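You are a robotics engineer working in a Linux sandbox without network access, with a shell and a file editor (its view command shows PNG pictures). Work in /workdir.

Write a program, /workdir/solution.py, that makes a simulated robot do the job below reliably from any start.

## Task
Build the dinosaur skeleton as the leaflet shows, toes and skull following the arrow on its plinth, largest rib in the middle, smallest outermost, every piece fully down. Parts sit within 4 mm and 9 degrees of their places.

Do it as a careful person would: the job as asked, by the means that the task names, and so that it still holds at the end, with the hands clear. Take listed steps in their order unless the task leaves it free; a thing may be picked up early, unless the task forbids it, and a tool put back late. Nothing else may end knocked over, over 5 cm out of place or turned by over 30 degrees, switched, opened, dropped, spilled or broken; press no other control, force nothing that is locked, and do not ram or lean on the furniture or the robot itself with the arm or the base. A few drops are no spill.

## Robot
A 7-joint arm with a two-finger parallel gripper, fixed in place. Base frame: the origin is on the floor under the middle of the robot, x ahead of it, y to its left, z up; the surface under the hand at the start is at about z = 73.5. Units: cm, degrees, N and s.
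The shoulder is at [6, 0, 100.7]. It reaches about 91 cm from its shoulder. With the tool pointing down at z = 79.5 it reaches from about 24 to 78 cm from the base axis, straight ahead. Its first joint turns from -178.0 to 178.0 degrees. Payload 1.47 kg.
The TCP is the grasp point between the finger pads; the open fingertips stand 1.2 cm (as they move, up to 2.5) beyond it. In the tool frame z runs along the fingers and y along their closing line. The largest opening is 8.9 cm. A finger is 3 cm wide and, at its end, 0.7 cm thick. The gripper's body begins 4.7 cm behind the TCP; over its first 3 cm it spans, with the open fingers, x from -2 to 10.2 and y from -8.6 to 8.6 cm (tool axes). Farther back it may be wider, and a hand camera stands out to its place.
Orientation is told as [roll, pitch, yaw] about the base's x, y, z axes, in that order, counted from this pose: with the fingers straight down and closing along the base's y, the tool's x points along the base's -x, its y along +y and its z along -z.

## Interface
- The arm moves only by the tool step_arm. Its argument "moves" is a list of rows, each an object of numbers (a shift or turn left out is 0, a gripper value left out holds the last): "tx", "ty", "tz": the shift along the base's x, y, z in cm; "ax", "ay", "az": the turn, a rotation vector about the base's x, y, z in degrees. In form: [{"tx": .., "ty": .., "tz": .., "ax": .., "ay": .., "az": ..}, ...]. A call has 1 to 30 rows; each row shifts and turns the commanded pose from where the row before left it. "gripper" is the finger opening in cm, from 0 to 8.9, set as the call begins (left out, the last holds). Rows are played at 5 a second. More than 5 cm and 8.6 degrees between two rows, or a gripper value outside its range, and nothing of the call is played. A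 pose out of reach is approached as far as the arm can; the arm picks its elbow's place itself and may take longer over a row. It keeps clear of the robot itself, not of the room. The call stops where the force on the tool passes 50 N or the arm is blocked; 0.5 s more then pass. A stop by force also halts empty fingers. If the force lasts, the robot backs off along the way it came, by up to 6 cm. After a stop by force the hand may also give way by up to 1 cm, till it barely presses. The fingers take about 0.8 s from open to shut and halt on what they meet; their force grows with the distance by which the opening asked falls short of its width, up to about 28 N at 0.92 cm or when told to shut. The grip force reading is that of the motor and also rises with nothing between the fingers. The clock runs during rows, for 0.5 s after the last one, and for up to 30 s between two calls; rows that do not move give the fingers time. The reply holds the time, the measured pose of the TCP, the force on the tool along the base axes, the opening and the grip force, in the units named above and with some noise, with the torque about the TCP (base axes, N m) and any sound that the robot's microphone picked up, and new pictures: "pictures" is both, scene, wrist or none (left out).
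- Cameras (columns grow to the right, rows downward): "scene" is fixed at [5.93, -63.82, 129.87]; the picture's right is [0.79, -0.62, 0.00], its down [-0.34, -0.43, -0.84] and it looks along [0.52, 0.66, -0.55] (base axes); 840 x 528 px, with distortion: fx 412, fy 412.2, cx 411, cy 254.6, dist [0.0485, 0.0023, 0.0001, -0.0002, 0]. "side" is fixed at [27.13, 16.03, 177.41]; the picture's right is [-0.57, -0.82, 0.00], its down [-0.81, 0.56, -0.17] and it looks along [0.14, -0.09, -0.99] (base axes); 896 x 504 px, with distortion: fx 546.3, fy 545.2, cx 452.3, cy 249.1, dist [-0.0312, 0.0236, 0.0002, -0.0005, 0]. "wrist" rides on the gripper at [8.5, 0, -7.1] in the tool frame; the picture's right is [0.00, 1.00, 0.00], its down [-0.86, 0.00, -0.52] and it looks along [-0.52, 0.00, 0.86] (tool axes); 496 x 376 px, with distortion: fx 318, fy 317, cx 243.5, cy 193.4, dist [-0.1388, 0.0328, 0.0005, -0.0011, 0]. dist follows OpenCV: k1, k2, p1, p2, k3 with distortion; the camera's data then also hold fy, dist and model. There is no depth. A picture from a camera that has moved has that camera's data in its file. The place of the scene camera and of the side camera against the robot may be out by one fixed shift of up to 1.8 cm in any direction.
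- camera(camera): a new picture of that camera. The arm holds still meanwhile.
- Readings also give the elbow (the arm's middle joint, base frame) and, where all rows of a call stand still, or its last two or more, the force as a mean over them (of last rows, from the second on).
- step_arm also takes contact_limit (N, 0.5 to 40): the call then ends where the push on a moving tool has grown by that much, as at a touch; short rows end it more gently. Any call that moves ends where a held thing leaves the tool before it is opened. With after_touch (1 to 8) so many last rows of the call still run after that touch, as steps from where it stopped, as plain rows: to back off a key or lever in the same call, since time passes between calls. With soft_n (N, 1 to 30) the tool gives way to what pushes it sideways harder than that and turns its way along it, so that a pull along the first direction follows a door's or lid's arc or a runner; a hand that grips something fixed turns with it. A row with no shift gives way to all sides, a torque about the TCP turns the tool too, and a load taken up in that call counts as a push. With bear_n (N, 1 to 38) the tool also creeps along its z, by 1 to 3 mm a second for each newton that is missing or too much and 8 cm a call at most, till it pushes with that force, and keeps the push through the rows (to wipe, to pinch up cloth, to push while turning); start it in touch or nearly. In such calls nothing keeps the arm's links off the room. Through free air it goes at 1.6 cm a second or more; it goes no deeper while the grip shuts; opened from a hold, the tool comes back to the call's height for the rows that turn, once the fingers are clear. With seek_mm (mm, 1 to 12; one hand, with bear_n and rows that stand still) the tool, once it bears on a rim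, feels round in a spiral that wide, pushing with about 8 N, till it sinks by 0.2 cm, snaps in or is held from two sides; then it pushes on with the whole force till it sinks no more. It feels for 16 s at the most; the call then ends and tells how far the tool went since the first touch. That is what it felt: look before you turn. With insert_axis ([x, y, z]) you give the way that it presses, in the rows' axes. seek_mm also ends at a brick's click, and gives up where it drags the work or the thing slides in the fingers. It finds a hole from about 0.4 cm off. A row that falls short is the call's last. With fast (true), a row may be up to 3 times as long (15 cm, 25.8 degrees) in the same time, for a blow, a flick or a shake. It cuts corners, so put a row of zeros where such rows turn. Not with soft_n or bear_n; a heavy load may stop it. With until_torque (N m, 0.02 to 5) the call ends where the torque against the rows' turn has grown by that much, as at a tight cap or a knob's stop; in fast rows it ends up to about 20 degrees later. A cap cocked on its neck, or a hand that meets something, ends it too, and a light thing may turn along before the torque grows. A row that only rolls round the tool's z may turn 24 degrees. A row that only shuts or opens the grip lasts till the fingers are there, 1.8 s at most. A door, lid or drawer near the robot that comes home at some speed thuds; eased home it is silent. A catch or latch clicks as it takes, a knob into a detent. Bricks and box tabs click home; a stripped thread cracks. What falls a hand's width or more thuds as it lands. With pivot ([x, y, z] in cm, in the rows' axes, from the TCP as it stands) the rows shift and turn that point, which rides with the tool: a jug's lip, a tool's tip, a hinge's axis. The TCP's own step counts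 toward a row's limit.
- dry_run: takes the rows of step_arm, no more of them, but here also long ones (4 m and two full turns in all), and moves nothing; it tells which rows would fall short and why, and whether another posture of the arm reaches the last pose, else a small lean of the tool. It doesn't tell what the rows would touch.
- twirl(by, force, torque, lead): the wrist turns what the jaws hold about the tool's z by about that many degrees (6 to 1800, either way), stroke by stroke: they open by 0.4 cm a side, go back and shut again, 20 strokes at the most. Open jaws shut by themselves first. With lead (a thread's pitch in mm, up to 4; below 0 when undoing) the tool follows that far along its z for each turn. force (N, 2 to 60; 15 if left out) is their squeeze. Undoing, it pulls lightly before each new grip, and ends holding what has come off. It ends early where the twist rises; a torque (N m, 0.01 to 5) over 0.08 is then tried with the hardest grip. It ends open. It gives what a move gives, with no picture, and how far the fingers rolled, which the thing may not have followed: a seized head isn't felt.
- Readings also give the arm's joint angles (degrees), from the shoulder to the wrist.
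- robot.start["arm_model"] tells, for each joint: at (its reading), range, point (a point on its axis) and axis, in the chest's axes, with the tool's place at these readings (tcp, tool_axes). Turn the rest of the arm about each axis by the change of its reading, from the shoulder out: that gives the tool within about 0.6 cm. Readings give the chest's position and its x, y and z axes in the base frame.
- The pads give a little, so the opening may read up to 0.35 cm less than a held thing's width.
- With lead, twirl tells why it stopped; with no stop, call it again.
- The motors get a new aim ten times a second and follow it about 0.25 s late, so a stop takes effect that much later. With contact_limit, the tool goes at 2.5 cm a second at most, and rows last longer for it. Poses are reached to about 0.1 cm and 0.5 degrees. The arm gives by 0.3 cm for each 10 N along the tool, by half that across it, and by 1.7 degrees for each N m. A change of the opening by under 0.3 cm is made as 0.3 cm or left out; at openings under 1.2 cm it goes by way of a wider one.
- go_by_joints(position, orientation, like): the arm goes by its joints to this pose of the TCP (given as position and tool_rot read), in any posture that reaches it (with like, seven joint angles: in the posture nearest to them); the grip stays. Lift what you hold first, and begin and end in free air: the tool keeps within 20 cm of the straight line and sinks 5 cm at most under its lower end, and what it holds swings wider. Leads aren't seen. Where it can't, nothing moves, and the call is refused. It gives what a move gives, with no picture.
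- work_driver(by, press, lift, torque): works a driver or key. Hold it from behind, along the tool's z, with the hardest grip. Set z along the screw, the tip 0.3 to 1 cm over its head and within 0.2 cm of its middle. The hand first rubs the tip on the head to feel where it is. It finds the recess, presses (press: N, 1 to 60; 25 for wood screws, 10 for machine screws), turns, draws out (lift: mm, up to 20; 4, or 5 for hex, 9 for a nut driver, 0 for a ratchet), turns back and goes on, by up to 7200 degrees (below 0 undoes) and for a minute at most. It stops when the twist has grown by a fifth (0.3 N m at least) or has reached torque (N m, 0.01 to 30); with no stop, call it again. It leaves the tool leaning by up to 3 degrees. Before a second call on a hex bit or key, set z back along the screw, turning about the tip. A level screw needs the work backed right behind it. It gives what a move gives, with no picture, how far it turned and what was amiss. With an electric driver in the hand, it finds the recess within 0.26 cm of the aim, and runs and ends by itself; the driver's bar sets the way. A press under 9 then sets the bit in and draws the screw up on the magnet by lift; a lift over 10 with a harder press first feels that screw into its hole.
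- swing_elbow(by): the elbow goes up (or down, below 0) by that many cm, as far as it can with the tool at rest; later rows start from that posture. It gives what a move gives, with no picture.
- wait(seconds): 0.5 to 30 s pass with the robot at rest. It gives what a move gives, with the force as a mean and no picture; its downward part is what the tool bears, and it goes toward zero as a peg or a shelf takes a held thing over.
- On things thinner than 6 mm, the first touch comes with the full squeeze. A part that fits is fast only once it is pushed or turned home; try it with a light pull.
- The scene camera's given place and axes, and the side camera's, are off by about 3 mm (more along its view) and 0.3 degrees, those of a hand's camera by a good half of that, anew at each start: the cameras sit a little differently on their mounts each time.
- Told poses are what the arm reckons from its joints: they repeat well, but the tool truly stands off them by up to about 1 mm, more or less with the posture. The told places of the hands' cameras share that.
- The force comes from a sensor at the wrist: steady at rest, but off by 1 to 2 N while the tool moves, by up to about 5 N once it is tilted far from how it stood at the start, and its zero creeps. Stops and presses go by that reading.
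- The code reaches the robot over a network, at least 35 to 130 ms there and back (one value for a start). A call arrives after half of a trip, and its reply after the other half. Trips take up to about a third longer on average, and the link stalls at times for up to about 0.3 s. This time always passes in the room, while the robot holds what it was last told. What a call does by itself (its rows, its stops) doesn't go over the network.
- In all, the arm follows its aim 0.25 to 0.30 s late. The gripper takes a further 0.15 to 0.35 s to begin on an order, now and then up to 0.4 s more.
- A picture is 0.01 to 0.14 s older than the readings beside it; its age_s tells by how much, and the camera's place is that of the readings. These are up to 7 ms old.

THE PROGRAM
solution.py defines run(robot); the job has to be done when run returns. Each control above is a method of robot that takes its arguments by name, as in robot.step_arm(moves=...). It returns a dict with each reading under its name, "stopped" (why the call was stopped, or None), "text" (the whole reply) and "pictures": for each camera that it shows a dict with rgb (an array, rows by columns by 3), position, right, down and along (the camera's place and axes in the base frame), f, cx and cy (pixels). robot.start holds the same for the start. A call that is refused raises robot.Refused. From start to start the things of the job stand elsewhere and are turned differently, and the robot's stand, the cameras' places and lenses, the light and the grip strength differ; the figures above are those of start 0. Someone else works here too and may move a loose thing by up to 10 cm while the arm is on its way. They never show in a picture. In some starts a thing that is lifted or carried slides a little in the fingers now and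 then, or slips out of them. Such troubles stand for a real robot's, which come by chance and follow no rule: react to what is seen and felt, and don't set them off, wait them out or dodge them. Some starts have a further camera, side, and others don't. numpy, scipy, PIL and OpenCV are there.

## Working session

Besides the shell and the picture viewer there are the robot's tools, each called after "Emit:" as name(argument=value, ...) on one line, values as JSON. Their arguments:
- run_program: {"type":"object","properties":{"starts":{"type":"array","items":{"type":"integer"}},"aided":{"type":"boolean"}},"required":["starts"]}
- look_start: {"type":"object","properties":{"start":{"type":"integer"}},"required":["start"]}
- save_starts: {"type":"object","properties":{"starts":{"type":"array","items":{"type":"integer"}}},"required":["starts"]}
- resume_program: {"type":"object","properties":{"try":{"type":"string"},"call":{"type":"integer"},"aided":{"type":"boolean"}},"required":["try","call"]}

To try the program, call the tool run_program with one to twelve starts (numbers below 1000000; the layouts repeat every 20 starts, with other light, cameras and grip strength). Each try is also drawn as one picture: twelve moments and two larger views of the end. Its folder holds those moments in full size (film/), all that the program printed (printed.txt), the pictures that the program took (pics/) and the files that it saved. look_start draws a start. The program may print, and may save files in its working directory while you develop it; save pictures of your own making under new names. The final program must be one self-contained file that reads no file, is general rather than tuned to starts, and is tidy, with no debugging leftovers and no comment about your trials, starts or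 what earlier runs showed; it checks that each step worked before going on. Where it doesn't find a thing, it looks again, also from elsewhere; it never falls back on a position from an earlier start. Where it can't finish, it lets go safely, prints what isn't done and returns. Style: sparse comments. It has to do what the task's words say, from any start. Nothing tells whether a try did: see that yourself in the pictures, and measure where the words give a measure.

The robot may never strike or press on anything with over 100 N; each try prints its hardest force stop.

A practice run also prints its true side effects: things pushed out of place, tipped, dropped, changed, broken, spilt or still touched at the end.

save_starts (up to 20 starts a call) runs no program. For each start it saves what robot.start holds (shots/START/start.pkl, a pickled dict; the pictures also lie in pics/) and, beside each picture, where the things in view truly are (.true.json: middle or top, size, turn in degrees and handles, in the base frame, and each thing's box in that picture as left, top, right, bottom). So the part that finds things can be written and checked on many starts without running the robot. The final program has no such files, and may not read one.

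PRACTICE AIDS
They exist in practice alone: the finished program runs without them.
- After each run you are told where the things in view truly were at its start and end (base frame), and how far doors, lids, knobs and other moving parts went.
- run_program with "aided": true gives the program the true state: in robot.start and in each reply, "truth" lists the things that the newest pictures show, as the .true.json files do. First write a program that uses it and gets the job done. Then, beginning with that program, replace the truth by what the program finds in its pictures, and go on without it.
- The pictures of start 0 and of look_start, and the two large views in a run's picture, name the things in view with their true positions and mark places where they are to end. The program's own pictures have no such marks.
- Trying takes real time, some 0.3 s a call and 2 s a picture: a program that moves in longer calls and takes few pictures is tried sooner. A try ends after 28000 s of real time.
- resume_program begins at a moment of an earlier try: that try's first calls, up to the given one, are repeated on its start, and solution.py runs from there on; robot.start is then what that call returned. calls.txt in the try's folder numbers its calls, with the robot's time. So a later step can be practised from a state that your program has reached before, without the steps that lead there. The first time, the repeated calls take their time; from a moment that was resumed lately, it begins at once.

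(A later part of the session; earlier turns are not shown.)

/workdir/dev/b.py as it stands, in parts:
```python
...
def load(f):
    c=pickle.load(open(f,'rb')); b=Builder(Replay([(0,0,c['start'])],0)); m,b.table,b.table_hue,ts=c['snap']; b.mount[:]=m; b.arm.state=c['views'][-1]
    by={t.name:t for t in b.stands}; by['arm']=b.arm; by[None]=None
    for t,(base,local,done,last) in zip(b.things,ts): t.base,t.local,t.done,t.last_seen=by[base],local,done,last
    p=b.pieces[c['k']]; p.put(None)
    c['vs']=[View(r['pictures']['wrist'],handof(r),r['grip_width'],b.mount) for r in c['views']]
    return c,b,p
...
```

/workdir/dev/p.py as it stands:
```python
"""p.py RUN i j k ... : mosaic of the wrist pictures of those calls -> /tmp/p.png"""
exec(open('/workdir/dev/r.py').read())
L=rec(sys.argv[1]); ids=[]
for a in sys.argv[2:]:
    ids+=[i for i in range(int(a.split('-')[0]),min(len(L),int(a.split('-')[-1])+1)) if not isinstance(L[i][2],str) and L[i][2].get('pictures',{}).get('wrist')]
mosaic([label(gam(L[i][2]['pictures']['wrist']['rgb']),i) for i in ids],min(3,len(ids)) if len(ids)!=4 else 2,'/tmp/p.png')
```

```bash
cd /workdir && n=$(grep -n "^\[829 " runs/037_start506/log.txt | head -1 | cut -d: -f1); sed -n "$n,\$p" runs/037_start506/log.txt | grep -v -E "track|thin leg|cross bar|in hand" | cut -c1-130 | head -42; cat > dev/tr.py <<'EOF'
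"""tr.py RUN a b name...: true poses of things at calls a..b, when they change"""
import sys,pickle,glob
d=sorted(glob.glob('/workdir/runs/*%s*'%sys.argv[1]))[-1]; L=pickle.load(open(d+'/rec.pkl','rb')); last=None
for i in range(int(sys.argv[2]),min(len(L),int(sys.argv[3])+1)):
    n,k,r=L[i]
    if isinstance(r,str): continue
    s=' | '.join('%s %s y%g t%s'%(x['name'][:5],x['centre'],x['yaw'],x.get('tilt')) for x in r.get('truth',[]) if any(a in x['name'] for a in sys.argv[4:]))
    if s!=last: print(i,r['position'],r.get('mean force',r['ft_force']),s); last=s
EOF
python3 dev/tr.py 037_start505 486 510 backbone skull; python3 dev/tr.py 037_start506 669 700 backbone skull
```

```text
[829 1824]   support 0.59 [ 0.17  0.1  -0.16]
[834 1832]   down 0.95 [ 0.25  0.13  0.98  0.18 -0.1   0.3 ] False [ 0.   -0.07  0.09]
[836 1835]   down 0.45 [ 0.23  0.08  0.42  0.18 -0.1   0.3 ] False [0.01 0.08 0.21]
[842 1846]   inspect 0.9 [ 0.25  0.05 -0.37  1.55  3.14  0.33] skull False
[848 1858]   inspect 0.99 [ 0.28  0.06 -0.36  0.37  6.81 -0.11] skull False
[856 1874]   inspect 0.91 [-0.29  0.    0.49 -0.02  4.16 -0.01] backbone False
[910 1990]   pressed backbone 1.02
[913 1997]   pressed backbone 0.05
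[920 2012]   inspect 0.89 [-0.25  0.    0.46  0.02  4.16  0.29] backbone False
[922 2020]   pressed skull -0.02
[931 2036]   inspect 0.91 [ 0.3   0.05 -0.34  0.17  5.16 -0.42] skull False
[943 2062]   locate [0.68 0.68 0.68 0.57] [ 51.26  30.98  91.01 -22.73   8.27   0.17]
[951 2085]   locate [0.76 0.76 0.76 0.7 ] [ 51.25  30.95  90.97 -22.56   7.27  -0.2 ]
[951 2085]   choose 246 0.0 after 0.0 grip [  0.6   0.   -0.5 180.    0.    0. ] 1.5 0.0 lean 7.27
[956 2101]   gripped 1.47 [ 0.02  0.07 -0.09 -0.14 -0.03 -0.11] [0. 0. 1.]
[956 2101]   draw out [0. 0. 1.] 0.0
[958 2104]   support amiss 0.0
[959 2106]   parking 2 [0. 0. 0.] [ 42.3   52.41  73.46 -30.     0.     0.  ] 0.65
[962 2116]   put down [-0.04  0.07 -0.31  0.1   0.27  0.2 ]
[972 2136]   inspect 0.05 [ 0.03  0.   -0.22  0.99 -2.19 -0.18] backbone False
[998 2191]   inspect 0.71 [-0.01  0.23 -0.02  0.23 -0.1  -3.44] thick leg True
[1006 2209]   inspect 0.8 [ 0.01  0.24  0.    0.61 -0.13 -3.19] thick leg True
[1023 2254]   pressed backbone -0.02
[1026 2262]   pressed backbone -0.01
[1033 2277]   inspect 0.01 [-0.   -0.    0.01  0.02  0.03 -0.02] backbone False
[1045 2304]   locate [0.63 0.41 0.7 ] [ 42.36  52.88  73.19 -33.53   0.14   9.25]
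[1055 2332]   locate [0.61 0.63 0.66] [ 42.2   52.68  73.28 -29.59   2.96  -0.16]
[1055 2332]   choose 86 1.23 after 0.0 grip [ -0.69   0.     0.79 180.     0.     0.  ] 1.5 1.23 lean 2.96
[1060 2348]   gripped 1.47 [ 0.06 -0.02  0.02  0.19  0.16 -0.05] [0. 0. 1.]
[1060 2348]   draw out [0. 0. 1.] 0.0
[1062 2353]   support amiss 0.0
[1063 2355]   parking 2 [0. 0. 0.] [ 42.3   52.41  73.46 -30.     0.     0.  ] 0.7
[1065 2364]   put down [-0.05  0.07 -1.48  0.4   0.06 -0.1 ]
[1077 2386]   inspect 0.05 [-0.04  0.   -0.06 -0.33  2.52  0.21] backbone False
[1096 2431]   pressed backbone -0.04
[1099 2438]   pressed backbone -0.09
[1110 2458]   inspect 0.07 [-0.   -0.07  0.09  0.86  0.21 -1.48] backbone False
[1122 2485]   locate [0.66 0.79 0.69] [ 42.54  52.46  73.43 -29.46   1.09   1.06]
[1130 2509]   locate [0.75 0.75 0.75] [ 42.55  52.37  73.44 -29.86  -0.44  -0.47]
[1130 2509]   choose 94 1.26 after 0.0 grip [  2.31   0.     0.49 180.     0.     0.  ] 1.5 1.26 lean 0.0
[1138 2530]   gripped 1.5 [ 0.01  0.09 -0.01  0.06  0.    0.1 ] [0. 0. 1.]
[1138 2530]   draw out [0. 0. 1.] 0.0
486 [73.16, 9.75, 77.63] [-0.31, -0.57, 0.19] backb [35.0, 27.7, 86.4] y117 t0 | skull [72.9, 10.1, 77.0] y-50 t3
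488 [43.67, 11.26, 98.61] [-0.3, -0.7, -0.3] backb [35.0, 27.7, 86.4] y117 t0 | skull [43.9, 10.8, 98.0] y118 t1
489 [43.67, 11.25, 98.58] [-0.39, -0.86, 0.03] backb [35.0, 27.7, 86.4] y117 t0 | skull [43.9, 10.8, 97.9] y117 t1
491 [42.18, 13.92, 99.19] [-0.4, -0.8, -0.1] backb [35.0, 27.7, 86.4] y117 t0 | skull [42.4, 13.5, 98.6] y118 t1
492 [42.19, 13.94, 95.32] [-0.5, -0.4, 0.0] backb [35.0, 27.7, 86.4] y117 t0 | skull [42.4, 13.5, 94.7] y117 t1
494 [42.16, 13.92, 94.16] [-0.1, -1.5, 2.2] backb [34.7, 28.1, 87.1] y117 t5 | skull [42.4, 13.5, 93.5] y117 t1
495 [42.16, 13.93, 94.15] [-0.17, -1.32, 1.74] backb [34.7, 28.1, 87.2] y117 t5 | skull [42.4, 13.5, 93.5] y117 t1
496 [43.61, 11.2, 98.38] [-0.1, -0.6, 0.3] backb [34.9, 27.9, 87.0] y117 t4 | skull [43.8, 10.8, 97.7] y117 t1
498 [42.16, 13.93, 99.14] [-0.3, -0.8, -0.2] backb [34.9, 27.9, 87.0] y117 t4 | skull [42.4, 13.5, 98.5] y118 t1
499 [42.21, 13.9, 95.28] [-0.5, -0.7, 0.1] backb [34.9, 27.9, 87.0] y117 t4 | skull [42.4, 13.5, 94.6] y117 t1
500 [42.23, 13.89, 95.31] [-0.5, -0.8, -0.1] backb [34.9, 27.9, 87.0] y117 t4 | skull [42.4, 13.5, 94.7] y117 t1
502 [42.18, 13.81, 94.08] [-0.5, -1.0, 0.3] backb [34.9, 27.9, 87.0] y117 t4 | skull [42.4, 13.4, 93.4] y117 t1
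503 [42.2, 13.82, 94.12] [-0.46, -1.05, 0.3] backb [34.9, 27.9, 87.0] y117 t4 | skull [42.4, 13.4, 93.5] y117 t1
504 [42.26, 13.89, 93.59] [0.2, -1.9, 2.4] backb [34.8, 28.2, 87.4] y117 t7 | skull [42.5, 13.5, 93.0] y117 t1
505 [42.23, 13.9, 93.49] [-0.23, -1.14, 0.67] backb [34.8, 28.1, 87.0] y117 t4 | skull [42.4, 13.5, 92.9] y117 t1
506 [42.24, 13.9, 93.49] [-0.38, -0.79, 0.31] backb [34.9, 27.8, 87.0] y117 t4 | skull [42.5, 13.1, 92.2] y117 t8
669 [72.24, 18.03, 77.67] [0.6, 0.4, 0.8] backb [37.4, 36.8, 86.4] y157 t0 | skull [72.0, 18.3, 77.0] y-52 t4
670 [72.23, 18.02, 77.66] [0.46, 0.21, 0.38] backb [37.4, 36.8, 86.4] y157 t0 | skull [72.0, 18.3, 77.0] y-52 t3
672 [51.35, 37.94, 97.15] [0.7, 0.0, 0.1] backb [37.4, 36.8, 86.4] y157 t0 | skull [51.7, 37.7, 96.5] y157 t1
674 [51.61, 30.78, 98.99] [0.4, 0.1, 0.3] backb [37.4, 36.8, 86.4] y157 t0 | skull [52.0, 30.6, 98.3] y157 t1
675 [51.73, 30.77, 95.17] [0.4, -0.1, 0.3] backb [37.4, 36.8, 86.4] y157 t0 | skull [52.1, 30.6, 94.5] y157 t1
677 [51.56, 30.72, 95.17] [0.5, -0.1, 0.1] backb [37.4, 36.8, 86.4] y157 t0 | skull [51.9, 30.5, 94.5] y157 t1
678 [51.73, 30.77, 95.17] [0.8, 0.1, 0.1] backb [37.4, 36.8, 86.4] y157 t0 | skull [52.1, 30.6, 94.5] y157 t1
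679 [51.7, 30.67, 95.16] [0.6, 0.0, 0.2] backb [37.4, 36.8, 86.4] y157 t0 | skull [52.0, 30.5, 94.5] y157 t1
681 [51.71, 30.59, 94.01] [0.6, 0.0, 0.4] backb [37.3, 36.7, 86.4] y157 t1 | skull [52.1, 30.4, 93.3] y157 t1
682 [51.71, 30.59, 94.04] [0.74, 0.05, 0.24] backb [37.3, 36.7, 86.4] y157 t0 | skull [52.1, 30.4, 93.4] y157 t1
683 [51.73, 30.7, 93.45] [0.7, -0.1, 1.3] backb [37.3, 36.8, 86.4] y157 t0 | skull [52.1, 30.5, 92.8] y157 t1
685 [46.27, 25.94, 96.75] [0.6, 0.0, 0.1] backb [37.3, 36.8, 86.4] y157 t0 | skull [46.6, 25.8, 96.1] y157 t1
687 [51.67, 30.71, 99.03] [0.8, 0.2, 0.1] backb [37.3, 36.8, 86.4] y157 t0 | skull [52.0, 30.5, 98.3] y157 t1
688 [51.7, 30.74, 95.2] [0.7, 0.1, 0.5] backb [37.3, 36.8, 86.4] y157 t0 | skull [52.1, 30.5, 94.5] y157 t1
689 [51.69, 30.73, 95.2] [0.62, 0.01, 0.34] backb [37.3, 36.8, 86.4] y157 t0 | skull [52.0, 30.5, 94.5] y157 t1
690 [51.69, 30.7, 93.91] [0.8, 0.1, 0.4] backb [37.3, 36.8, 86.4] y157 t0 | skull [52.0, 30.5, 93.2] y157 t1
691 [51.69, 30.7, 93.94] [0.69, 0.17, 0.4] backb [37.3, 36.8, 86.4] y157 t0 | skull [52.0, 30.5, 93.3] y157 t1
692 [51.68, 30.77, 93.46] [1.0, 0.1, 1.5] backb [37.2, 36.8, 86.4] y157 t0 | skull [52.0, 30.6, 92.8] y157 t1
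694 [51.31, 37.9, 96.82] [0.6, 0.0, 0.1] backb [37.3, 36.8, 86.4] y157 t0 | skull [51.7, 37.7, 96.2] y157 t1
696 [51.69, 30.77, 99.0] [0.7, -0.1, 0.2] backb [37.3, 36.8, 86.4] y157 t0 | skull [52.0, 30.6, 98.3] y157 t1
697 [51.65, 30.79, 95.19] [0.7, 0.2, 0.3] backb [37.3, 36.8, 86.4] y157 t0 | skull [52.0, 30.6, 94.5] y157 t1
698 [51.64, 30.94, 95.19] [0.9, 0.3, 0.3] backb [37.3, 36.8, 86.4] y157 t0 | skull [52.0, 30.7, 94.5] y157 t1
699 [51.63, 30.81, 95.18] [0.5, 0.3, 0.2] backb [37.3, 36.8, 86.4] y157 t0 | skull [52.0, 30.6, 94.5] y157 t1
700 [51.66, 30.9, 95.16] [0.5, 0.2, 0.0] backb [37.3, 36.8, 86.4] y157 t0 | skull [52.0, 30.7, 94.5] y157 t1
```

```bash
cd /workdir && cat > dev/sk.py <<'EOF'
import glob,re,sys,numpy as np
name=sys.argv[1]
num=lambda s:[float(x) for x in re.findall(r'-?\d+\.\d*(?:e-?\d+)?',s)]
for f in sorted(sum([glob.glob('/workdir/runs/%s*/log.txt'%p) for p in sys.argv[2:]],[])):
    on=False; out=[]; sup=[0,0,0]
    for l in open(f):
        l=l.split(']',1)[-1]
        if '=====' in l:
            on=name in l
            if on: out.append('#')
        elif on:
            if 'choose' in l: out.append('g%d'%abs(num(l.split('grip')[1])[3]))
            if 'in hand' in l and abs(num(l)[2])>0.07: out.append('h%.2f'%num(l)[2])
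            if 'support' in l and 'amiss' not in l: sup=num(l)[1:]
            if ' down' in l and 'put' not in l:
                v=num(l); out.append('(%.2f %.2f z%.2f F%.1f%s)'%(v[1]-(sup[0] if name=='skull' else 0),v[2]-(sup[1] if name=='skull' else 0),v[3],v[-1],'!'*('True' in l)))
            if 'inspect' in l and name in l: v=num(l); out.append('I%.2f z%.2f p%.0f'%(v[0],v[3],v[5]))
    print(f.split('/')[-2][:3],f.split('start')[1][:3],' '.join(out)[:260])
EOF
python3 dev/sk.py skull 026 027 030 037; python3 dev/sk.py tail 026 027 030 037
```

```text
026 309 # g180 h0.16 (-0.05 -0.04 z1.00 F0.1) (0.03 0.01 z0.46 F0.0) I0.87 z0.17 p2
026 311 # g180 h0.12 (0.02 -0.00 z0.90 F0.0) (0.05 0.02 z0.48 F0.3) I0.98 z0.09 p3
026 312 # g180 h-0.09 (-0.03 0.01 z0.94 F-0.1) (-0.01 0.00 z0.47 F-0.1) I0.99 z0.12 p3
026 318 # g180 g58 g0 g180 h-0.25 (-0.01 0.05 z0.97 F0.3) (0.05 0.03 z0.42 F0.0) I0.98 z0.15 p2
027 309 # g180 (0.00 -0.01 z0.93 F-0.5) (0.02 0.05 z0.46 F-0.2) I0.97 z0.18 p2 # I0.83 z0.14 p3
027 310 # g0 h0.12 (0.04 0.00 z0.98 F-0.1) (-0.04 -0.05 z0.41 F0.1) I0.80 z0.24 p-0
027 312 # g180 h-0.09 (-0.02 -0.02 z0.97 F-0.1) (0.00 -0.04 z0.42 F-0.0) I1.00 z0.11 p2
027 314 # g0 h-0.27 (-0.07 0.04 z0.98 F-0.1) (-0.04 0.07 z0.44 F-0.1) I0.96 z0.12 p2
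030 404 # g180 (0.07 -0.04 z0.92 F0.0) (0.04 -0.06 z0.41 F-0.0) I0.85 z0.15 p2
030 405 # g0 h-0.39 (0.03 0.07 z0.99 F-0.1) (-0.03 0.05 z0.46 F0.1) I0.82 z0.14 p2
037 500 # g0 h-0.12 (0.02 0.03 z0.96 F0.3) (0.05 0.04 z0.50 F0.1) I0.94 z0.11 p2
037 501 # g180 h0.20 (-0.01 0.05 z0.93 F-0.0) (-0.08 0.16 z0.52 F0.3) I0.98 z0.15 p-1
037 502 # g0 g134 g134 g0 g58 g180 g180 h-0.35 (-0.02 -0.03 z0.96 F-0.0) (-0.08 0.07 z0.48 F0.1) I0.74 z0.54 p6 I0.84 z0.53 p8 I0.97 z0.07 p3
037 503 # g0 h0.21 (-0.02 0.02 z0.87 F-0.0) (-0.07 0.00 z0.46 F0.2) I0.77 z0.31 p1
037 504 # g180 h0.13 (-0.01 0.02 z0.98 F-0.2) (0.10 -0.04 z0.44 F-0.1) I0.90 z0.15 p2 # I0.96 z0.21 p3
037 505 # g0 (-0.04 -0.01 z0.98 F1.6) (0.11 -0.01 z1.00 F0.3) (0.05 0.05 z0.37 F0.7) I0.94 z-0.38 p6 I0.91 z-0.37 p7 I0.94 z-0.36 p6 g180 g180 (0.00 0.01 z0.94 F0.1) (-0.03 0.02 z0.45 F0.6) I0.72 z-0.33 p3 I0.87 z-0.36 p5 I0.78 z-0.31 p4 g180 g0 g0 g135 g0 g22 g158 g1
037 506 # g180 h0.28 (0.11 -0.12 z1.06 F-0.0) (0.08 -0.02 z0.46 F1.1) (0.06 -0.02 z0.95 F0.1) (0.01 0.04 z0.46 F1.2) (0.02 0.08 z0.93 F0.2) (-0.06 0.17 z0.49 F1.1) (0.05 -0.15 z0.98 F1.9) (-0.11 0.01 z0.98 F1.6) g180 h-0.20 (0.08 0.03 z0.98 F0.1) (0.06 -0.02 z0.42 F0.
037 507 # g180 (-0.07 -0.02 z0.97 F0.2) (-0.08 0.00 z0.44 F0.2) I0.93 z0.14 p2
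037 508 # g0 h0.10 (0.02 0.01 z0.90 F0.2) (0.03 0.01 z0.51 F-0.2) I0.87 z0.12 p2
037 509 # g180 (0.05 -0.02 z0.92 F-0.0) (0.04 -0.05 z0.42 F-0.0) I0.89 z0.13 p2
037 510 # g0 h-0.09 (0.02 0.01 z0.94 F0.0) (0.03 0.02 z0.49 F0.1) I0.94 z0.10 p2
037 511 # g180 (0.05 0.03 z0.94 F-0.2) (0.05 -0.06 z0.43 F-0.1) I1.00 z0.19 p3
026 309 # g180 g90 g0 h0.10 (-0.03 -0.03 z0.99 F0.2) (0.04 -0.07 z0.51 F0.9) (0.10 -0.01 z1.07 F0.2) (0.02 0.01 z0.48 F0.9) (-0.04 0.06 z1.04 F0.2) (0.03 0.09 z0.60 F0.8) (0.01 -0.13 z1.07 F-0.3) (0.01 -0.12 z0.53 F0.7) (-0.09 0.02 z1.05 F0.2) (-0.11 -0.00 z0.48 F0.7)
026 311 # g180 (0.13 0.04 z0.97 F0.0) (0.08 0.02 z0.43 F-0.1) I0.95 z-0.03 p-0 # g180 (0.00 -0.05 z1.01 F0.0) (0.01 -0.09 z0.45 F0.1) I1.00 z-0.02 p-0
026 312 # g180 h0.11 (-0.05 0.06 z1.03 F-0.1) (0.03 -0.03 z0.51 F1.2) (0.04 0.03 z1.00 F0.0) (0.03 -0.01 z0.46 F1.0) (-0.05 -0.01 z0.96 F-0.1) (-0.06 -0.01 z0.58 F0.8) (-0.07 -0.14 z0.95 F0.1) (-0.09 -0.19 z0.47 F1.1) (-0.19 0.01 z0.99 F-0.1) (-0.24 -0.03 z0.56 F0.7) 
026 318 # g180 (-0.05 -0.05 z0.97 F-0.1) (-0.04 -0.06 z0.44 F0.7) I1.00 z0.01 p-0 # g180 (-0.04 -0.04 z1.04 F0.1) (-0.00 -0.04 z0.46 F0.4) I0.94 z-0.04 p-0
027 309 # g180 (0.04 -0.04 z0.93 F-0.2) (-0.01 -0.02 z0.46 F-0.1) I0.83 z-0.00 p0 # g180 g0 h0.21 (-0.06 -0.01 z1.02 F-0.0) (-0.01 -0.08 z0.54 F-0.2) I0.89 z0.01 p-0
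027 310 # g180 (-0.00 -0.00 z1.10 F0.1) (-0.05 -0.04 z0.51 F0.0) I0.93 z0.03 p-0 # g180 h0.10 (0.01 -0.03 z1.15 F-0.1) (-0.00 -0.04 z0.61 F-0.0) I0.94 z-0.07 p-0
027 312 # g180 h0.18 (-0.04 -0.02 z1.02 F0.1) (-0.05 -0.06 z0.52 F0.1) I0.98 z-0.04 p0 # g180 h0.20 (-0.05 -0.05 z1.13 F0.0) (-0.06 -0.05 z0.71 F0.0) I0.96 z-0.06 p-0
027 314 # g180 (-0.09 -0.16 z1.10 F-0.1) (-0.07 0.01 z0.54 F-0.1) I0.98 z-0.00 p-0 # g180 (-0.14 0.04 z1.10 F0.1) (-0.06 -0.02 z0.51 F0.1) I0.97 z0.00 p-0
030 404 # g180 (0.05 -0.03 z0.91 F0.1) (0.05 -0.02 z0.45 F0.2) I0.96 z-0.05 p0 # g180 h-0.43 (-0.02 0.00 z0.94 F0.2) (0.00 -0.10 z0.46 F0.1) I0.95 z-0.04 p-0
030 405 # g180 (0.07 0.05 z1.04 F-0.2) (0.03 -0.01 z0.54 F-0.1) I0.85 z-0.05 p0 # g180 h-0.46 (0.12 -0.05 z1.03 F0.1) (0.02 -0.02 z0.39 F-0.1) I1.00 z-0.06 p-0
037 500 # g180 (-0.05 -0.06 z1.14 F0.1) (-0.15 -0.02 z0.59 F-0.1) I0.95 z-0.04 p-0 # g180 (-0.10 0.09 z1.07 F-0.4) (-0.04 0.02 z0.50 F-0.2) I0.97 z0.01 p-0
037 501 # g180 g0 (-0.05 -0.11 z0.97 F0.0) (-0.16 -0.03 z0.53 F0.4) I0.87 z-0.04 p0 # g180 h-0.09 (0.08 -0.03 z0.94 F0.3) (0.08 -0.12 z0.48 F-0.1) I1.00 z-0.04 p-0
037 502 # g180 h0.18 (0.04 0.03 z1.22 F-0.1) (0.02 -0.00 z0.77 F0.1) I0.81 z0.04 p0 # g180 h0.21 (0.04 -0.01 z1.09 F0.2) (0.09 0.16 z0.65 F0.1) I0.91 z0.01 p-1
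037 503 # g180 h-1.66 (0.01 -0.09 z0.92 F-0.2) (0.02 0.00 z0.41 F-0.1) I0.82 z0.01 p0 # g180 (-0.04 -0.04 z0.91 F-0.3) (0.08 0.10 z0.47 F-0.1) I0.98 z-0.02 p0
037 504 # g180 g180 (-0.08 0.01 z0.94 F-0.3) (-0.04 0.02 z0.51 F-0.1) I0.95 z-0.07 p0 # g180 g90 g0 h0.09 (0.06 -0.07 z1.00 F-0.2) (0.03 -0.08 z0.46 F-0.1) I0.98 z0.01 p0
037 505 # g180 (-0.01 0.06 z1.05 F0.1) (-0.05 0.14 z0.47 F0.1) I0.93 z0.04 p-0 # g180 g0 h0.19 (-0.08 -0.02 z0.98 F0.3) (-0.06 0.07 z0.45 F0.1) I0.96 z0.01 p-0
037 506 # g180 g180 h-0.09 (0.05 0.01 z0.91 F-0.1) (0.01 0.03 z0.43 F-0.0) I1.00 z-0.00 p0 # g180 (0.02 -0.06 z0.97 F0.1) (0.06 -0.04 z0.48 F-0.0) I0.98 z-0.02 p-0
037 507 # g180 (-0.02 -0.12 z1.24 F-0.0) (-0.12 -0.03 z0.75 F-0.0) I1.00 z-0.01 p-0 # g180 g75 g104 g90 g180 h0.12 (-0.04 -0.07 z1.11 F0.1) (-0.06 -0.03 z0.75 F0.0) I1.00 z-0.02 p-0
037 508 # g180 g180 h-0.09 (0.07 0.02 z0.99 F-0.1) (0.07 -0.11 z0.49 F0.0) I0.93 z0.02 p0 # g180 (0.05 -0.01 z0.96 F0.1) (0.05 -0.01 z0.40 F0.1) I0.95 z-0.06 p0
037 509 # g180 (0.03 0.12 z1.15 F0.1) (-0.08 0.11 z0.73 F-0.0) I0.83 z-0.03 p-0 # g180 g90 g180 h0.17 (-0.00 0.13 z1.10 F-0.1) (0.01 0.08 z0.56 F0.0) I0.81 z-0.14 p-0
037 510 # g180 (0.07 0.05 z1.15 F-0.0) (0.05 0.03 z0.62 F0.0) I0.98 z-0.04 p0 # g180 g180 g180 g180 (0.03 -0.07 z0.91 F-0.1) (0.02 -0.06 z0.48 F-0.1) I1.00 z-0.10 p1
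037 511 # g180 g0 (0.02 -0.00 z0.93 F-0.1) (0.07 -0.02 z0.49 F-0.0) I0.84 z-0.01 p-0 # g180 (-0.02 0.05 z0.92 F-0.0) (-0.05 -0.03 z0.43 F0.2) I1.00 z0.03 p-0
```

```bash
cd /workdir && python3 dev/p.py 037_start506 673 686 667 670 && python3 - <<'EOF'
import json,glob
for f in glob.glob('/workdir/start0/pics/*.json')+glob.glob('/workdir/shots/0/pics/*scene*.true.json'):
    s=open(f).read()
    if 'skull' in s: print(f, s[s.index('"skull"')-10:][:500])
EOF
```

```text
/workdir/shots/0/pics/000_scene.true.json  {"name": "skull", "centre": [54.7, -34.0, 77.0], "size": [5.2, 1.5, 2.6], "yaw": -98.0, "tilt": 4, "foot_top_z": [75.5, 78.4], "box": [502, 331, 530, 354]}]}
```

View /tmp/p.png

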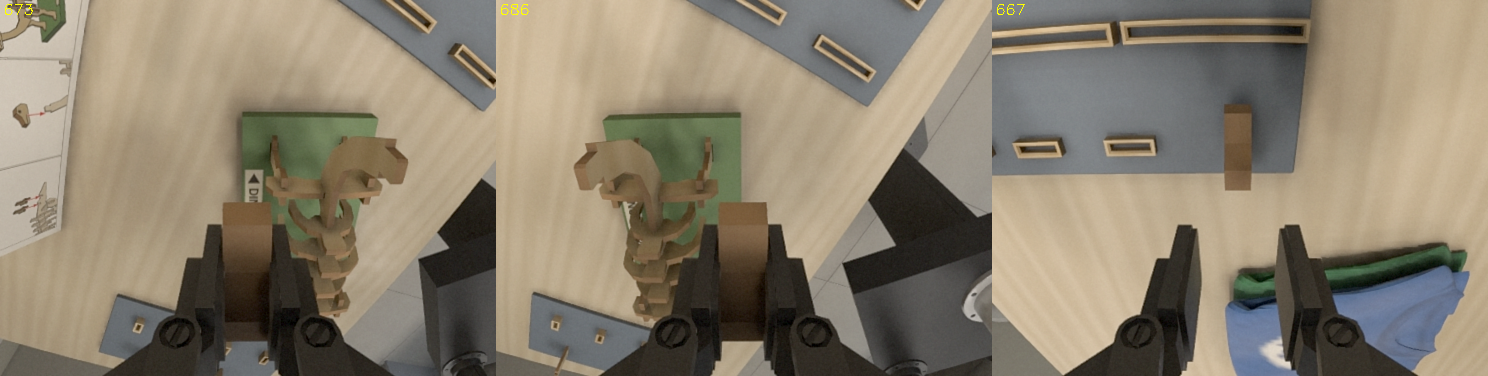

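```bash
cd /workdir && cat src/g_job.py
```

```text
# ---------------------------------------------------------------- the job

# Offsets from the joint at which a piece is tried, with a new look before each row.
TRIES = [[(0, 0), (-0.12, 0), (0.12, 0)],
         [(0, 0), (-0.24, 0), (0.24, 0), (0, -0.15), (0, 0.15)],
         [(0, 0), (-0.15, 0), (0.15, 0), (-0.4, 0), (0.4, 0)]]
GENTLE_TRIES = [[(0, 0)], [(0.1, 0)], [(0, 0.1)], [(0, -0.1)], [(-0.1, 0)]]


class Builder(Planner):
    """Moves the pieces to the model one by one and checks each."""

    def take(self, piece, grip):
        """Closes the fingers on the piece; returns the way to draw it out."""
        arm = self.arm
        goal = piece.pose @ grip.pose
        opening = grip.width + max([PLAY] + [play for play in (1.1, 1.5)
                                             if self.gaps(goal, hand_balls(grip.width + play), piece)[0] > 0.05])
        way = self.way_out(goal, hand_balls(opening))[0]
        clear = apply(piece.pose, piece.shape.rim)[:, 2].max() + 1 - goal[2, 3] + lean_of(goal) / 30 if way is UP else 10
        arm.grip(opening)
        self.travel(pose(*way * max(clear + 0.8, (self.table + 11 - goal[2, 3]) * (way is UP))) @ goal)
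        if piece.base is not None and not self.track(piece.base, [self.look()]):
            raise Trouble('its rack was moved')
        goal = arm.eased(piece.pose @ grip.pose, 3)[0]
        arm.follow([pose(*way * clear) @ goal])
        near = pose(*way * (0 if grip.by_faces else 0.8)) @ goal
        if arm.follow([near], stride=0.5, contact_limit=4) and arm.feel(near[:3, 3] - arm.hand[:3, 3]) > 0.3:
            raise self.withdraw(piece, way * clear, 'the fingers met something')
        arm.settle(near, UP, 0.1)
        if not grip.by_faces and arm.feel(-1.1 * way) > 0.65:
            raise self.withdraw(piece, way * clear, 'the fingers landed on it')
        arm.grip(0)
        dbg('  gripped', arm.opening, p6(inv(goal) @ arm.hand), way)
        if not 0.7 * grip.width < arm.opening < grip.width + 0.35:
            arm.grip(opening)
            raise self.withdraw(piece, way * clear, 'the fingers missed it')
        if piece.base is not None:
            fit([self.look()], piece.base, self.things, [0.02, 0.02, 0, 0, 0, 0.1], (4, 3),
                riders=[other for other in self.pieces if other.base is piece.base])
        way = self.lift_way(piece, arm.hand, grip.width)[0]
        dbg('  draw out', way, self.lift_way(piece, arm.hand, grip.width)[1]) if piece.base is None else 0
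        off = inv(piece.pose @ grip.pose) @ arm.hand
        piece.base, piece.local = arm, inv(grip.pose @ pose(off[0, 3], 0, off[2, 3], pitch=np.degrees(off[0, 2])))
        arm.holding = True
        return line(arm.hand, pose(*way * (2.2 if way is UP else 10)) @ arm.hand, 0.7, 8)

    def withdraw(self, piece, shift, reason):
        """Backs away from a piece that is not where it was thought to be."""
        piece.lose()
        self.arm.follow([pose(*shift) @ self.arm.hand], stride=1)
        return Trouble(reason)

    def rise(self, height):
        self.arm.follow([raised(self.arm.hand, height)], stride=1)

    def release(self, piece, play):
        arm = self.arm
        top = apply(piece.pose, piece.shape.rim)[:, 2].max()
        piece.lose()
        arm.holding = False
        arm.grip(min(arm.opening + play, WIDE))
        self.rise(np.clip(top + 1.5 - arm.hand[2, 3] + lean_of(arm.hand) / 30, 2, 6))

    def put_down(self, piece, place, lead=()):
        arm = self.arm
        goal = place @ inv(piece.local)
        above = self.lifted([goal])[0]
        self.travel(above, lead)
        arm.settle(above, UP, 0.3)
        floor = min(self.gaps(goal, hand_balls(round(arm.opening, 1)))[0] + 0.3, 1.5)
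        arm.feel((goal[2, 3] - floor - arm.hand[2, 3]) * UP, 2.5)
        dbg('  put down', p6(inv(place) @ piece.pose))
        self.release(piece, 1.4)

    def shove(self, piece):
        if piece.base is not None:
            raise Trouble('there is no room for the fingers')
        arm, (start, shift) = self.arm, self.stroke(piece)
        outside = pose(*10 * self.way_out(start, hand_balls(0))[0]) @ start
        arm.grip(0)
        self.travel(outside)
        if not arm.follow([start], stride=0.5, contact_limit=4) or arm.feel(start[:3, 3] - arm.hand[:3, 3]) < 0.3:
            arm.feel(shift)
            arm.follow([start], stride=1)
        piece.lose()
        arm.follow([outside], stride=1)

    def hover(self, hand):
        """A pose near this one from which the held piece and its joint are both seen clear of other pieces."""
        piece, level = self.held, pose(*hand[:3, 3], yaw_of(hand))
        shifts = [(x, y) for x in (0, -3, 3, 6) for y in (0, -2, 2, -4, 4, -6.5, 6.5)]
        hands = self.lifted([level @ pose(*shift) @ inv(level) @ hand for shift in shifts])
        corners = apply(piece.local, piece.shape.rings.mean(0)) - CAMERA
        tip = corners[np.argmax(corners[:, 0] / corners[:, 2])]
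        sight = np.concatenate([CAMERA + np.outer(np.arange(1, 3.5, 0.03), tip - slide * hand[2, :3])
                                for slide in (-1, 0, 1, 3)])
        room = np.min([prism.distance(apply(inv(T) @ hands, sight)).min(1)
                       for prism, T in self.solids() if prism.colour >= WOOD], 0)
        cost = norm(hands[:, :3, 3] - hand[:3, 3], axis=1) / 20 - np.minimum(room, 0.8) + self.effort(hands) / 10
        if len(piece.supports) == 1:
            support = piece.supports[0]
            balls = np.r_[piece.balls(piece.local), [(-1.3, y, 0.3, 0.7) for y in (-self.arm.opening, self.arm.opening)]]
            rays = unit(apply(inv(hands) @ support.aim, self.joint(piece, support)) - CAMERA)
            cost -= np.minimum((norm(np.cross(balls[:, :3] - CAMERA, rays), axis=2) - balls[:, 3]).min(1), 0.6)
            cost += rays[:, 0, 0] > 0.5
        else:
            cost += [0.2 * (y == 0) for _, y in shifts]
        return hands[cost.argmin()]

    @staticmethod
    def joint(piece, support):
        """The point of the support, in its own frame, on which the piece sits."""
        rim = support.shape.rim
        return rim[piece.shape.distance(apply(inv(piece.seat.pose) @ support.aim, rim)).argmin()]

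    def slide_in_hand(self, view):
        """Measures, from where the held piece ends in the picture, how far it has slid down."""
        piece = self.held
        before, slides = piece.pose, np.arange(piece.overlap, -0.2, -0.05)
        corners = view.project(apply(before, piece.shape.rings.mean(0)) - slides[:, None, None] * UP)
        tips = corners[np.arange(len(slides)), corners[..., 1].argmin(1)]
        seen, behind = (sample(image, tips, HIDDEN, cv2.INTER_NEAREST)
                        for image in (view.colours(self.table_hue), cv2.dilate(view.draw(self.solids()), np.ones((5, 5)))))
        votes = np.where(behind < WOOD, (seen == WOOD) - 0.5, 0) * norm(np.gradient(tips, axis=0), axis=1)
        piece.put(raised(before, -slides[np.cumsum(votes - 0.06 * np.sign(slides)).argmin()]), self.arm)
        dbg('  slid', (before - piece.pose)[2, 3]) if abs(before - piece.pose)[2, 3] > 0.5 else 0
        fit([view], piece, self.things, [0, 0.05, 0.3, 0, 0, 0], (4, 3))
        dbg('  in hand', 0, 0, p6(inv(before) @ piece.pose)[:3])

    def true_seat(self, piece, turn, view):
        """The piece's place, allowing for how the pieces that bear it stand; None if the backbone has tipped."""
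        seat, points, shifts = piece.seat.pose @ turn, [], []
        for support in piece.supports:
            support.put(support.aim, self.plinth)
            slack = [0.1, 0.1, 0.1, 1.5, 0.5, 0.3] if support.supports else [0.05, 0.03, 0, 1.5, 0, 0.3]
            score = fit([view], support, self.things, slack, (10, 5, 3, 3), unseen=1.0)
            if score < 0.5 or not support.within(0.4, 4):
                support.put(support.aim, self.plinth)
                dbg('  support amiss', score)
                if piece.overhangs:
                    return None
            joint = self.joint(piece, support)
            points.append(apply(support.aim, joint)[0])
            shifts.append(apply(support.pose, joint)[0] - points[-1])
            dbg('  support', score, shifts[-1] @ self.plinth.pose[:3, :3])
        if not points:
            return seat @ pose(-0.06)
        span = points[-1] - points[0]
        twist = np.degrees(np.cross(span, shifts[-1] - shifts[0])[2] / max(span @ span, 1))
        return nudged(seat, [*np.mean(shifts, 0)[:2], 0, 0, 0, twist])

    def lower_into(self, piece, seat, offsets):
        """Lowers the held piece into its joint, trying a little aside where it lands on the rim."""
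        arm, depth = self.arm, piece.seat.depth
        goal = seat @ inv(piece.local)
        # Pushing on the tail or the neck would lever the backbone out, so those pieces drop the last bit.
        least, margin = (0.45, 0.3) if piece.overhangs else (-0.3, 0.03)
        heights = np.arange(least, 1, 0.05)
        end = heights[np.argmax(self.gaps([raised(goal, h) for h in heights], hand_balls(2 * piece.shape.half)) > margin)]
        entry, lowest = raised(goal, depth + 0.8), piece.local[:3, 3] * (not piece.supports)
        arm.follow(self.route(arm.hand, self.lifted([raised(goal, depth + 2.5)])[0]))
        if arm.follow([entry], stride=0.5, contact_limit=3) and arm.feel(entry[:3, 3] - arm.hand[:3, 3]):
            return False
        for x, y in offsets:
            arm.settle(pose(*seat[:3, :3] @ [x, y, 0]) @ entry, lowest)
            if piece.overhangs:
                return self.sinks_freely(piece, goal[2, 3] + end)
            short = arm.feel((goal[2, 3] + end - arm.hand[2, 3]) * UP, piece.push)
            dbg('  down', end, p6(inv(seat) @ piece.pose), bool(short))
            if short < 0.15 or end + short < 0.5:
                return True
            entry = raised(goal, end + short + 0.5)
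            self.rise(0.5)
            if end + short > depth + 0.45:
                break
        return False

    def sinks_freely(self, piece, height):
        """Lowers the hand to that height in two stages, unless the piece starts to bear on something."""
        arm = self.arm
        start, unloaded = arm.hand, arm.force()
        for goal in (raised(start, height + left - start[2, 3]) for left in (0.5, 0)):
            short = arm.feel(goal[:3, 3] - arm.hand[:3, 3], piece.push)
            load = arm.force() - unloaded
            dbg('  down', 0.45 + goal[2, 3] - height, p6(inv(piece.aim) @ piece.pose), bool(short), load)
            if short or load[2] > 0.7:
                return False
        return True

    def insert(self, piece, turn, lead):
        for offsets in GENTLE_TRIES if piece.overhangs else TRIES:
            for _ in range(3):
                self.travel(self.hover(raised(piece.seat.pose @ turn @ inv(piece.local), piece.seat.depth + 2.5)), lead)
                view, lead = self.look(), ()
                if self.track(self.plinth, [view]):
                    break
            else:
                return False
            self.slide_in_hand(view)
            seat = self.true_seat(piece, turn, view)
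            if seat is None:
                return False
            if self.lower_into(piece, seat, offsets):
                self.release(piece, 0.8)
                piece.put(piece.seat.pose @ turn, self.plinth)
                return True
            lead = line(self.arm.hand, raised(self.arm.hand, 2.5), 0.7, 8)
        return False

    def judge(self, piece, views):
        """Measures a piece on the model and notes whether it is fully down."""
        aim, tried = piece.aim, []
        for height in (0, 1):
            piece.put(raised(aim, height), self.plinth)
            tried.append((fit(views, piece, self.things, [0.1, 0.1, 0.5, 2, 2, 2], (8, 4, 3)) - height / 20, piece.pose))
            if tried[0][0] > 0.9:
                break
        score, T = max(tried, key=lambda t: t[0])
        piece.put(T, self.plinth)
        piece.done = score > 0.55 and piece.within(0.33, 8 if piece.name != 'backbone' else 2.5)
        dbg('  inspect', score, np.r_[(piece.middle - apply(aim, piece.shape.middle)[0]) @ aim[:3, :3], p6(inv(aim) @ T)[3:]], piece.name, piece.done)
        if score <= 0.55:
            piece.put(aim, self.plinth)

    def inspect(self, piece, count=2):
        for _ in range(3):
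            views = self.look_at(piece, piece.aim, count)
            if self.track(self.plinth, views):
                break
        self.judge(piece, views)

    def press(self, piece):
        """Presses a piece that stands proud with the shut fingertips, over its joints and no lower than its place."""
        arm, rim = self.arm, piece.shape.rim
        for x in {'backbone': (-7, 7), 'cross bar': (-3.4, 3.4)}.get(piece.name, (0,)):
            top = piece.aim @ pose(x, 0, rim[abs(rim[:, 0] - x) < 0.7, 2].max())
            hands = np.array([top @ pose(yaw=yaw) for yaw in (-90, 90)])
            cost = np.where(self.gaps(raised(hands, 0.3), hand_balls(0), piece) > 0.1, self.effort(hands), np.inf)
            if np.isfinite(cost.min()):
                arm.grip(0)
                self.travel(raised(hands[cost.argmin()], 3))
                arm.feel(-3 * UP, piece.push)
                dbg('  pressed', piece.name, arm.hand[2, 3] - top[2, 3])
                self.rise(3)

    def move(self, piece):
        """Takes the piece and brings it to its seat, or to a rest from which that will be easier."""
        grip, turn = self.choose(piece)
        if grip is None:
            return self.shove(piece)
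        place = self.parking(piece, grip) if turn is None else None
        if piece.base is None:
            self.handling(piece).distrust(grip, 1)
        lead = self.take(piece, grip)
        if turn is None:
            self.put_down(piece, place, lead)
            self.handling(piece).distrust(grip, -0.8)
        elif self.insert(piece, turn, lead):
            self.inspect(piece)
        else:
            self.rise(3)
            piece.put(raised(piece.pose, -1), self.arm)
            self.put_down(piece, self.parking(piece, grip))
            for support in piece.supports:
                self.mend(support)

    def mend(self, piece):
        """Has a closer look at a piece that did not seem fully down, and presses it if it is not."""
        self.inspect(piece, 3)
        for support in piece.supports if not piece.done else ():
            self.mend(support)
        if not piece.done:
            self.press(piece)
            self.inspect(piece, 3)

    def let_go(self):
        """Lowers whatever is held till it touches, and opens the fingers."""
        piece = self.held
        if piece and self.arm.holding:
            with suppress(Trouble):
                self.arm.feel((self.table - self.arm.hand[2, 3]) * UP)
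                self.release(piece, 1)
        if self.held:
            piece.lose()
            self.rise(3)

    def fit_piece(self, piece):
        for _ in range(12):
            try:
                if piece.base is self.plinth:
                    self.mend(piece)
                    if piece.done or any(piece in other.supports and other.base is self.plinth for other in self.pieces):
                        return
                    piece.lose()
                if not piece.known:
                    if not self.find(piece):
                        return
                    if piece.within(0.3, 7):
                        piece.put(piece.pose, self.plinth)
                        piece.done = True
                        return
                self.move(piece)
                if piece.done:
                    return
            except (Trouble, self.arm.robot.Refused) as trouble:
                dbg('TROUBLE', piece.name, trouble)
                print(f'Trouble with the {piece.name}: {trouble}.')
                if piece.base is None:
                    piece.lose()
                self.let_go()

    def review(self):
        """Looks at the whole model from all round and measures every piece on it."""
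        placed = [piece for piece in self.pieces if piece.base is self.plinth]
        for _ in range(3):
            self.stand_back()
            views = self.look_round(apply(self.plinth.pose, [0, 0, 10]), 28, 5, *self.things)
            if self.track(self.plinth, views):
                break
        for piece in placed:
            self.judge(piece, views)

    def build(self):
        self.calibrate()
        for _ in range(3):
            for piece in self.pieces:
                if not piece.done and all(support.done for support in piece.supports):
                    dbg('=====', piece.name)
                    self.fit_piece(piece)
            dbg('===== review')
            self.review()
            if all(piece.done for piece in self.pieces):
                return


def run(robot):
    builder = Builder(robot)
    try:
        builder.build()
    except (Trouble, robot.Refused) as trouble:
        print('Stopped:', trouble)
    builder.let_go()
    builder.rise(max(1, builder.table + 30 - builder.arm.hand[2, 3]))
    missing = [piece.name for piece in builder.pieces if not piece.done]
    print('Not in place: ' + ', '.join(missing) if missing else 'The skeleton is complete.')
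```

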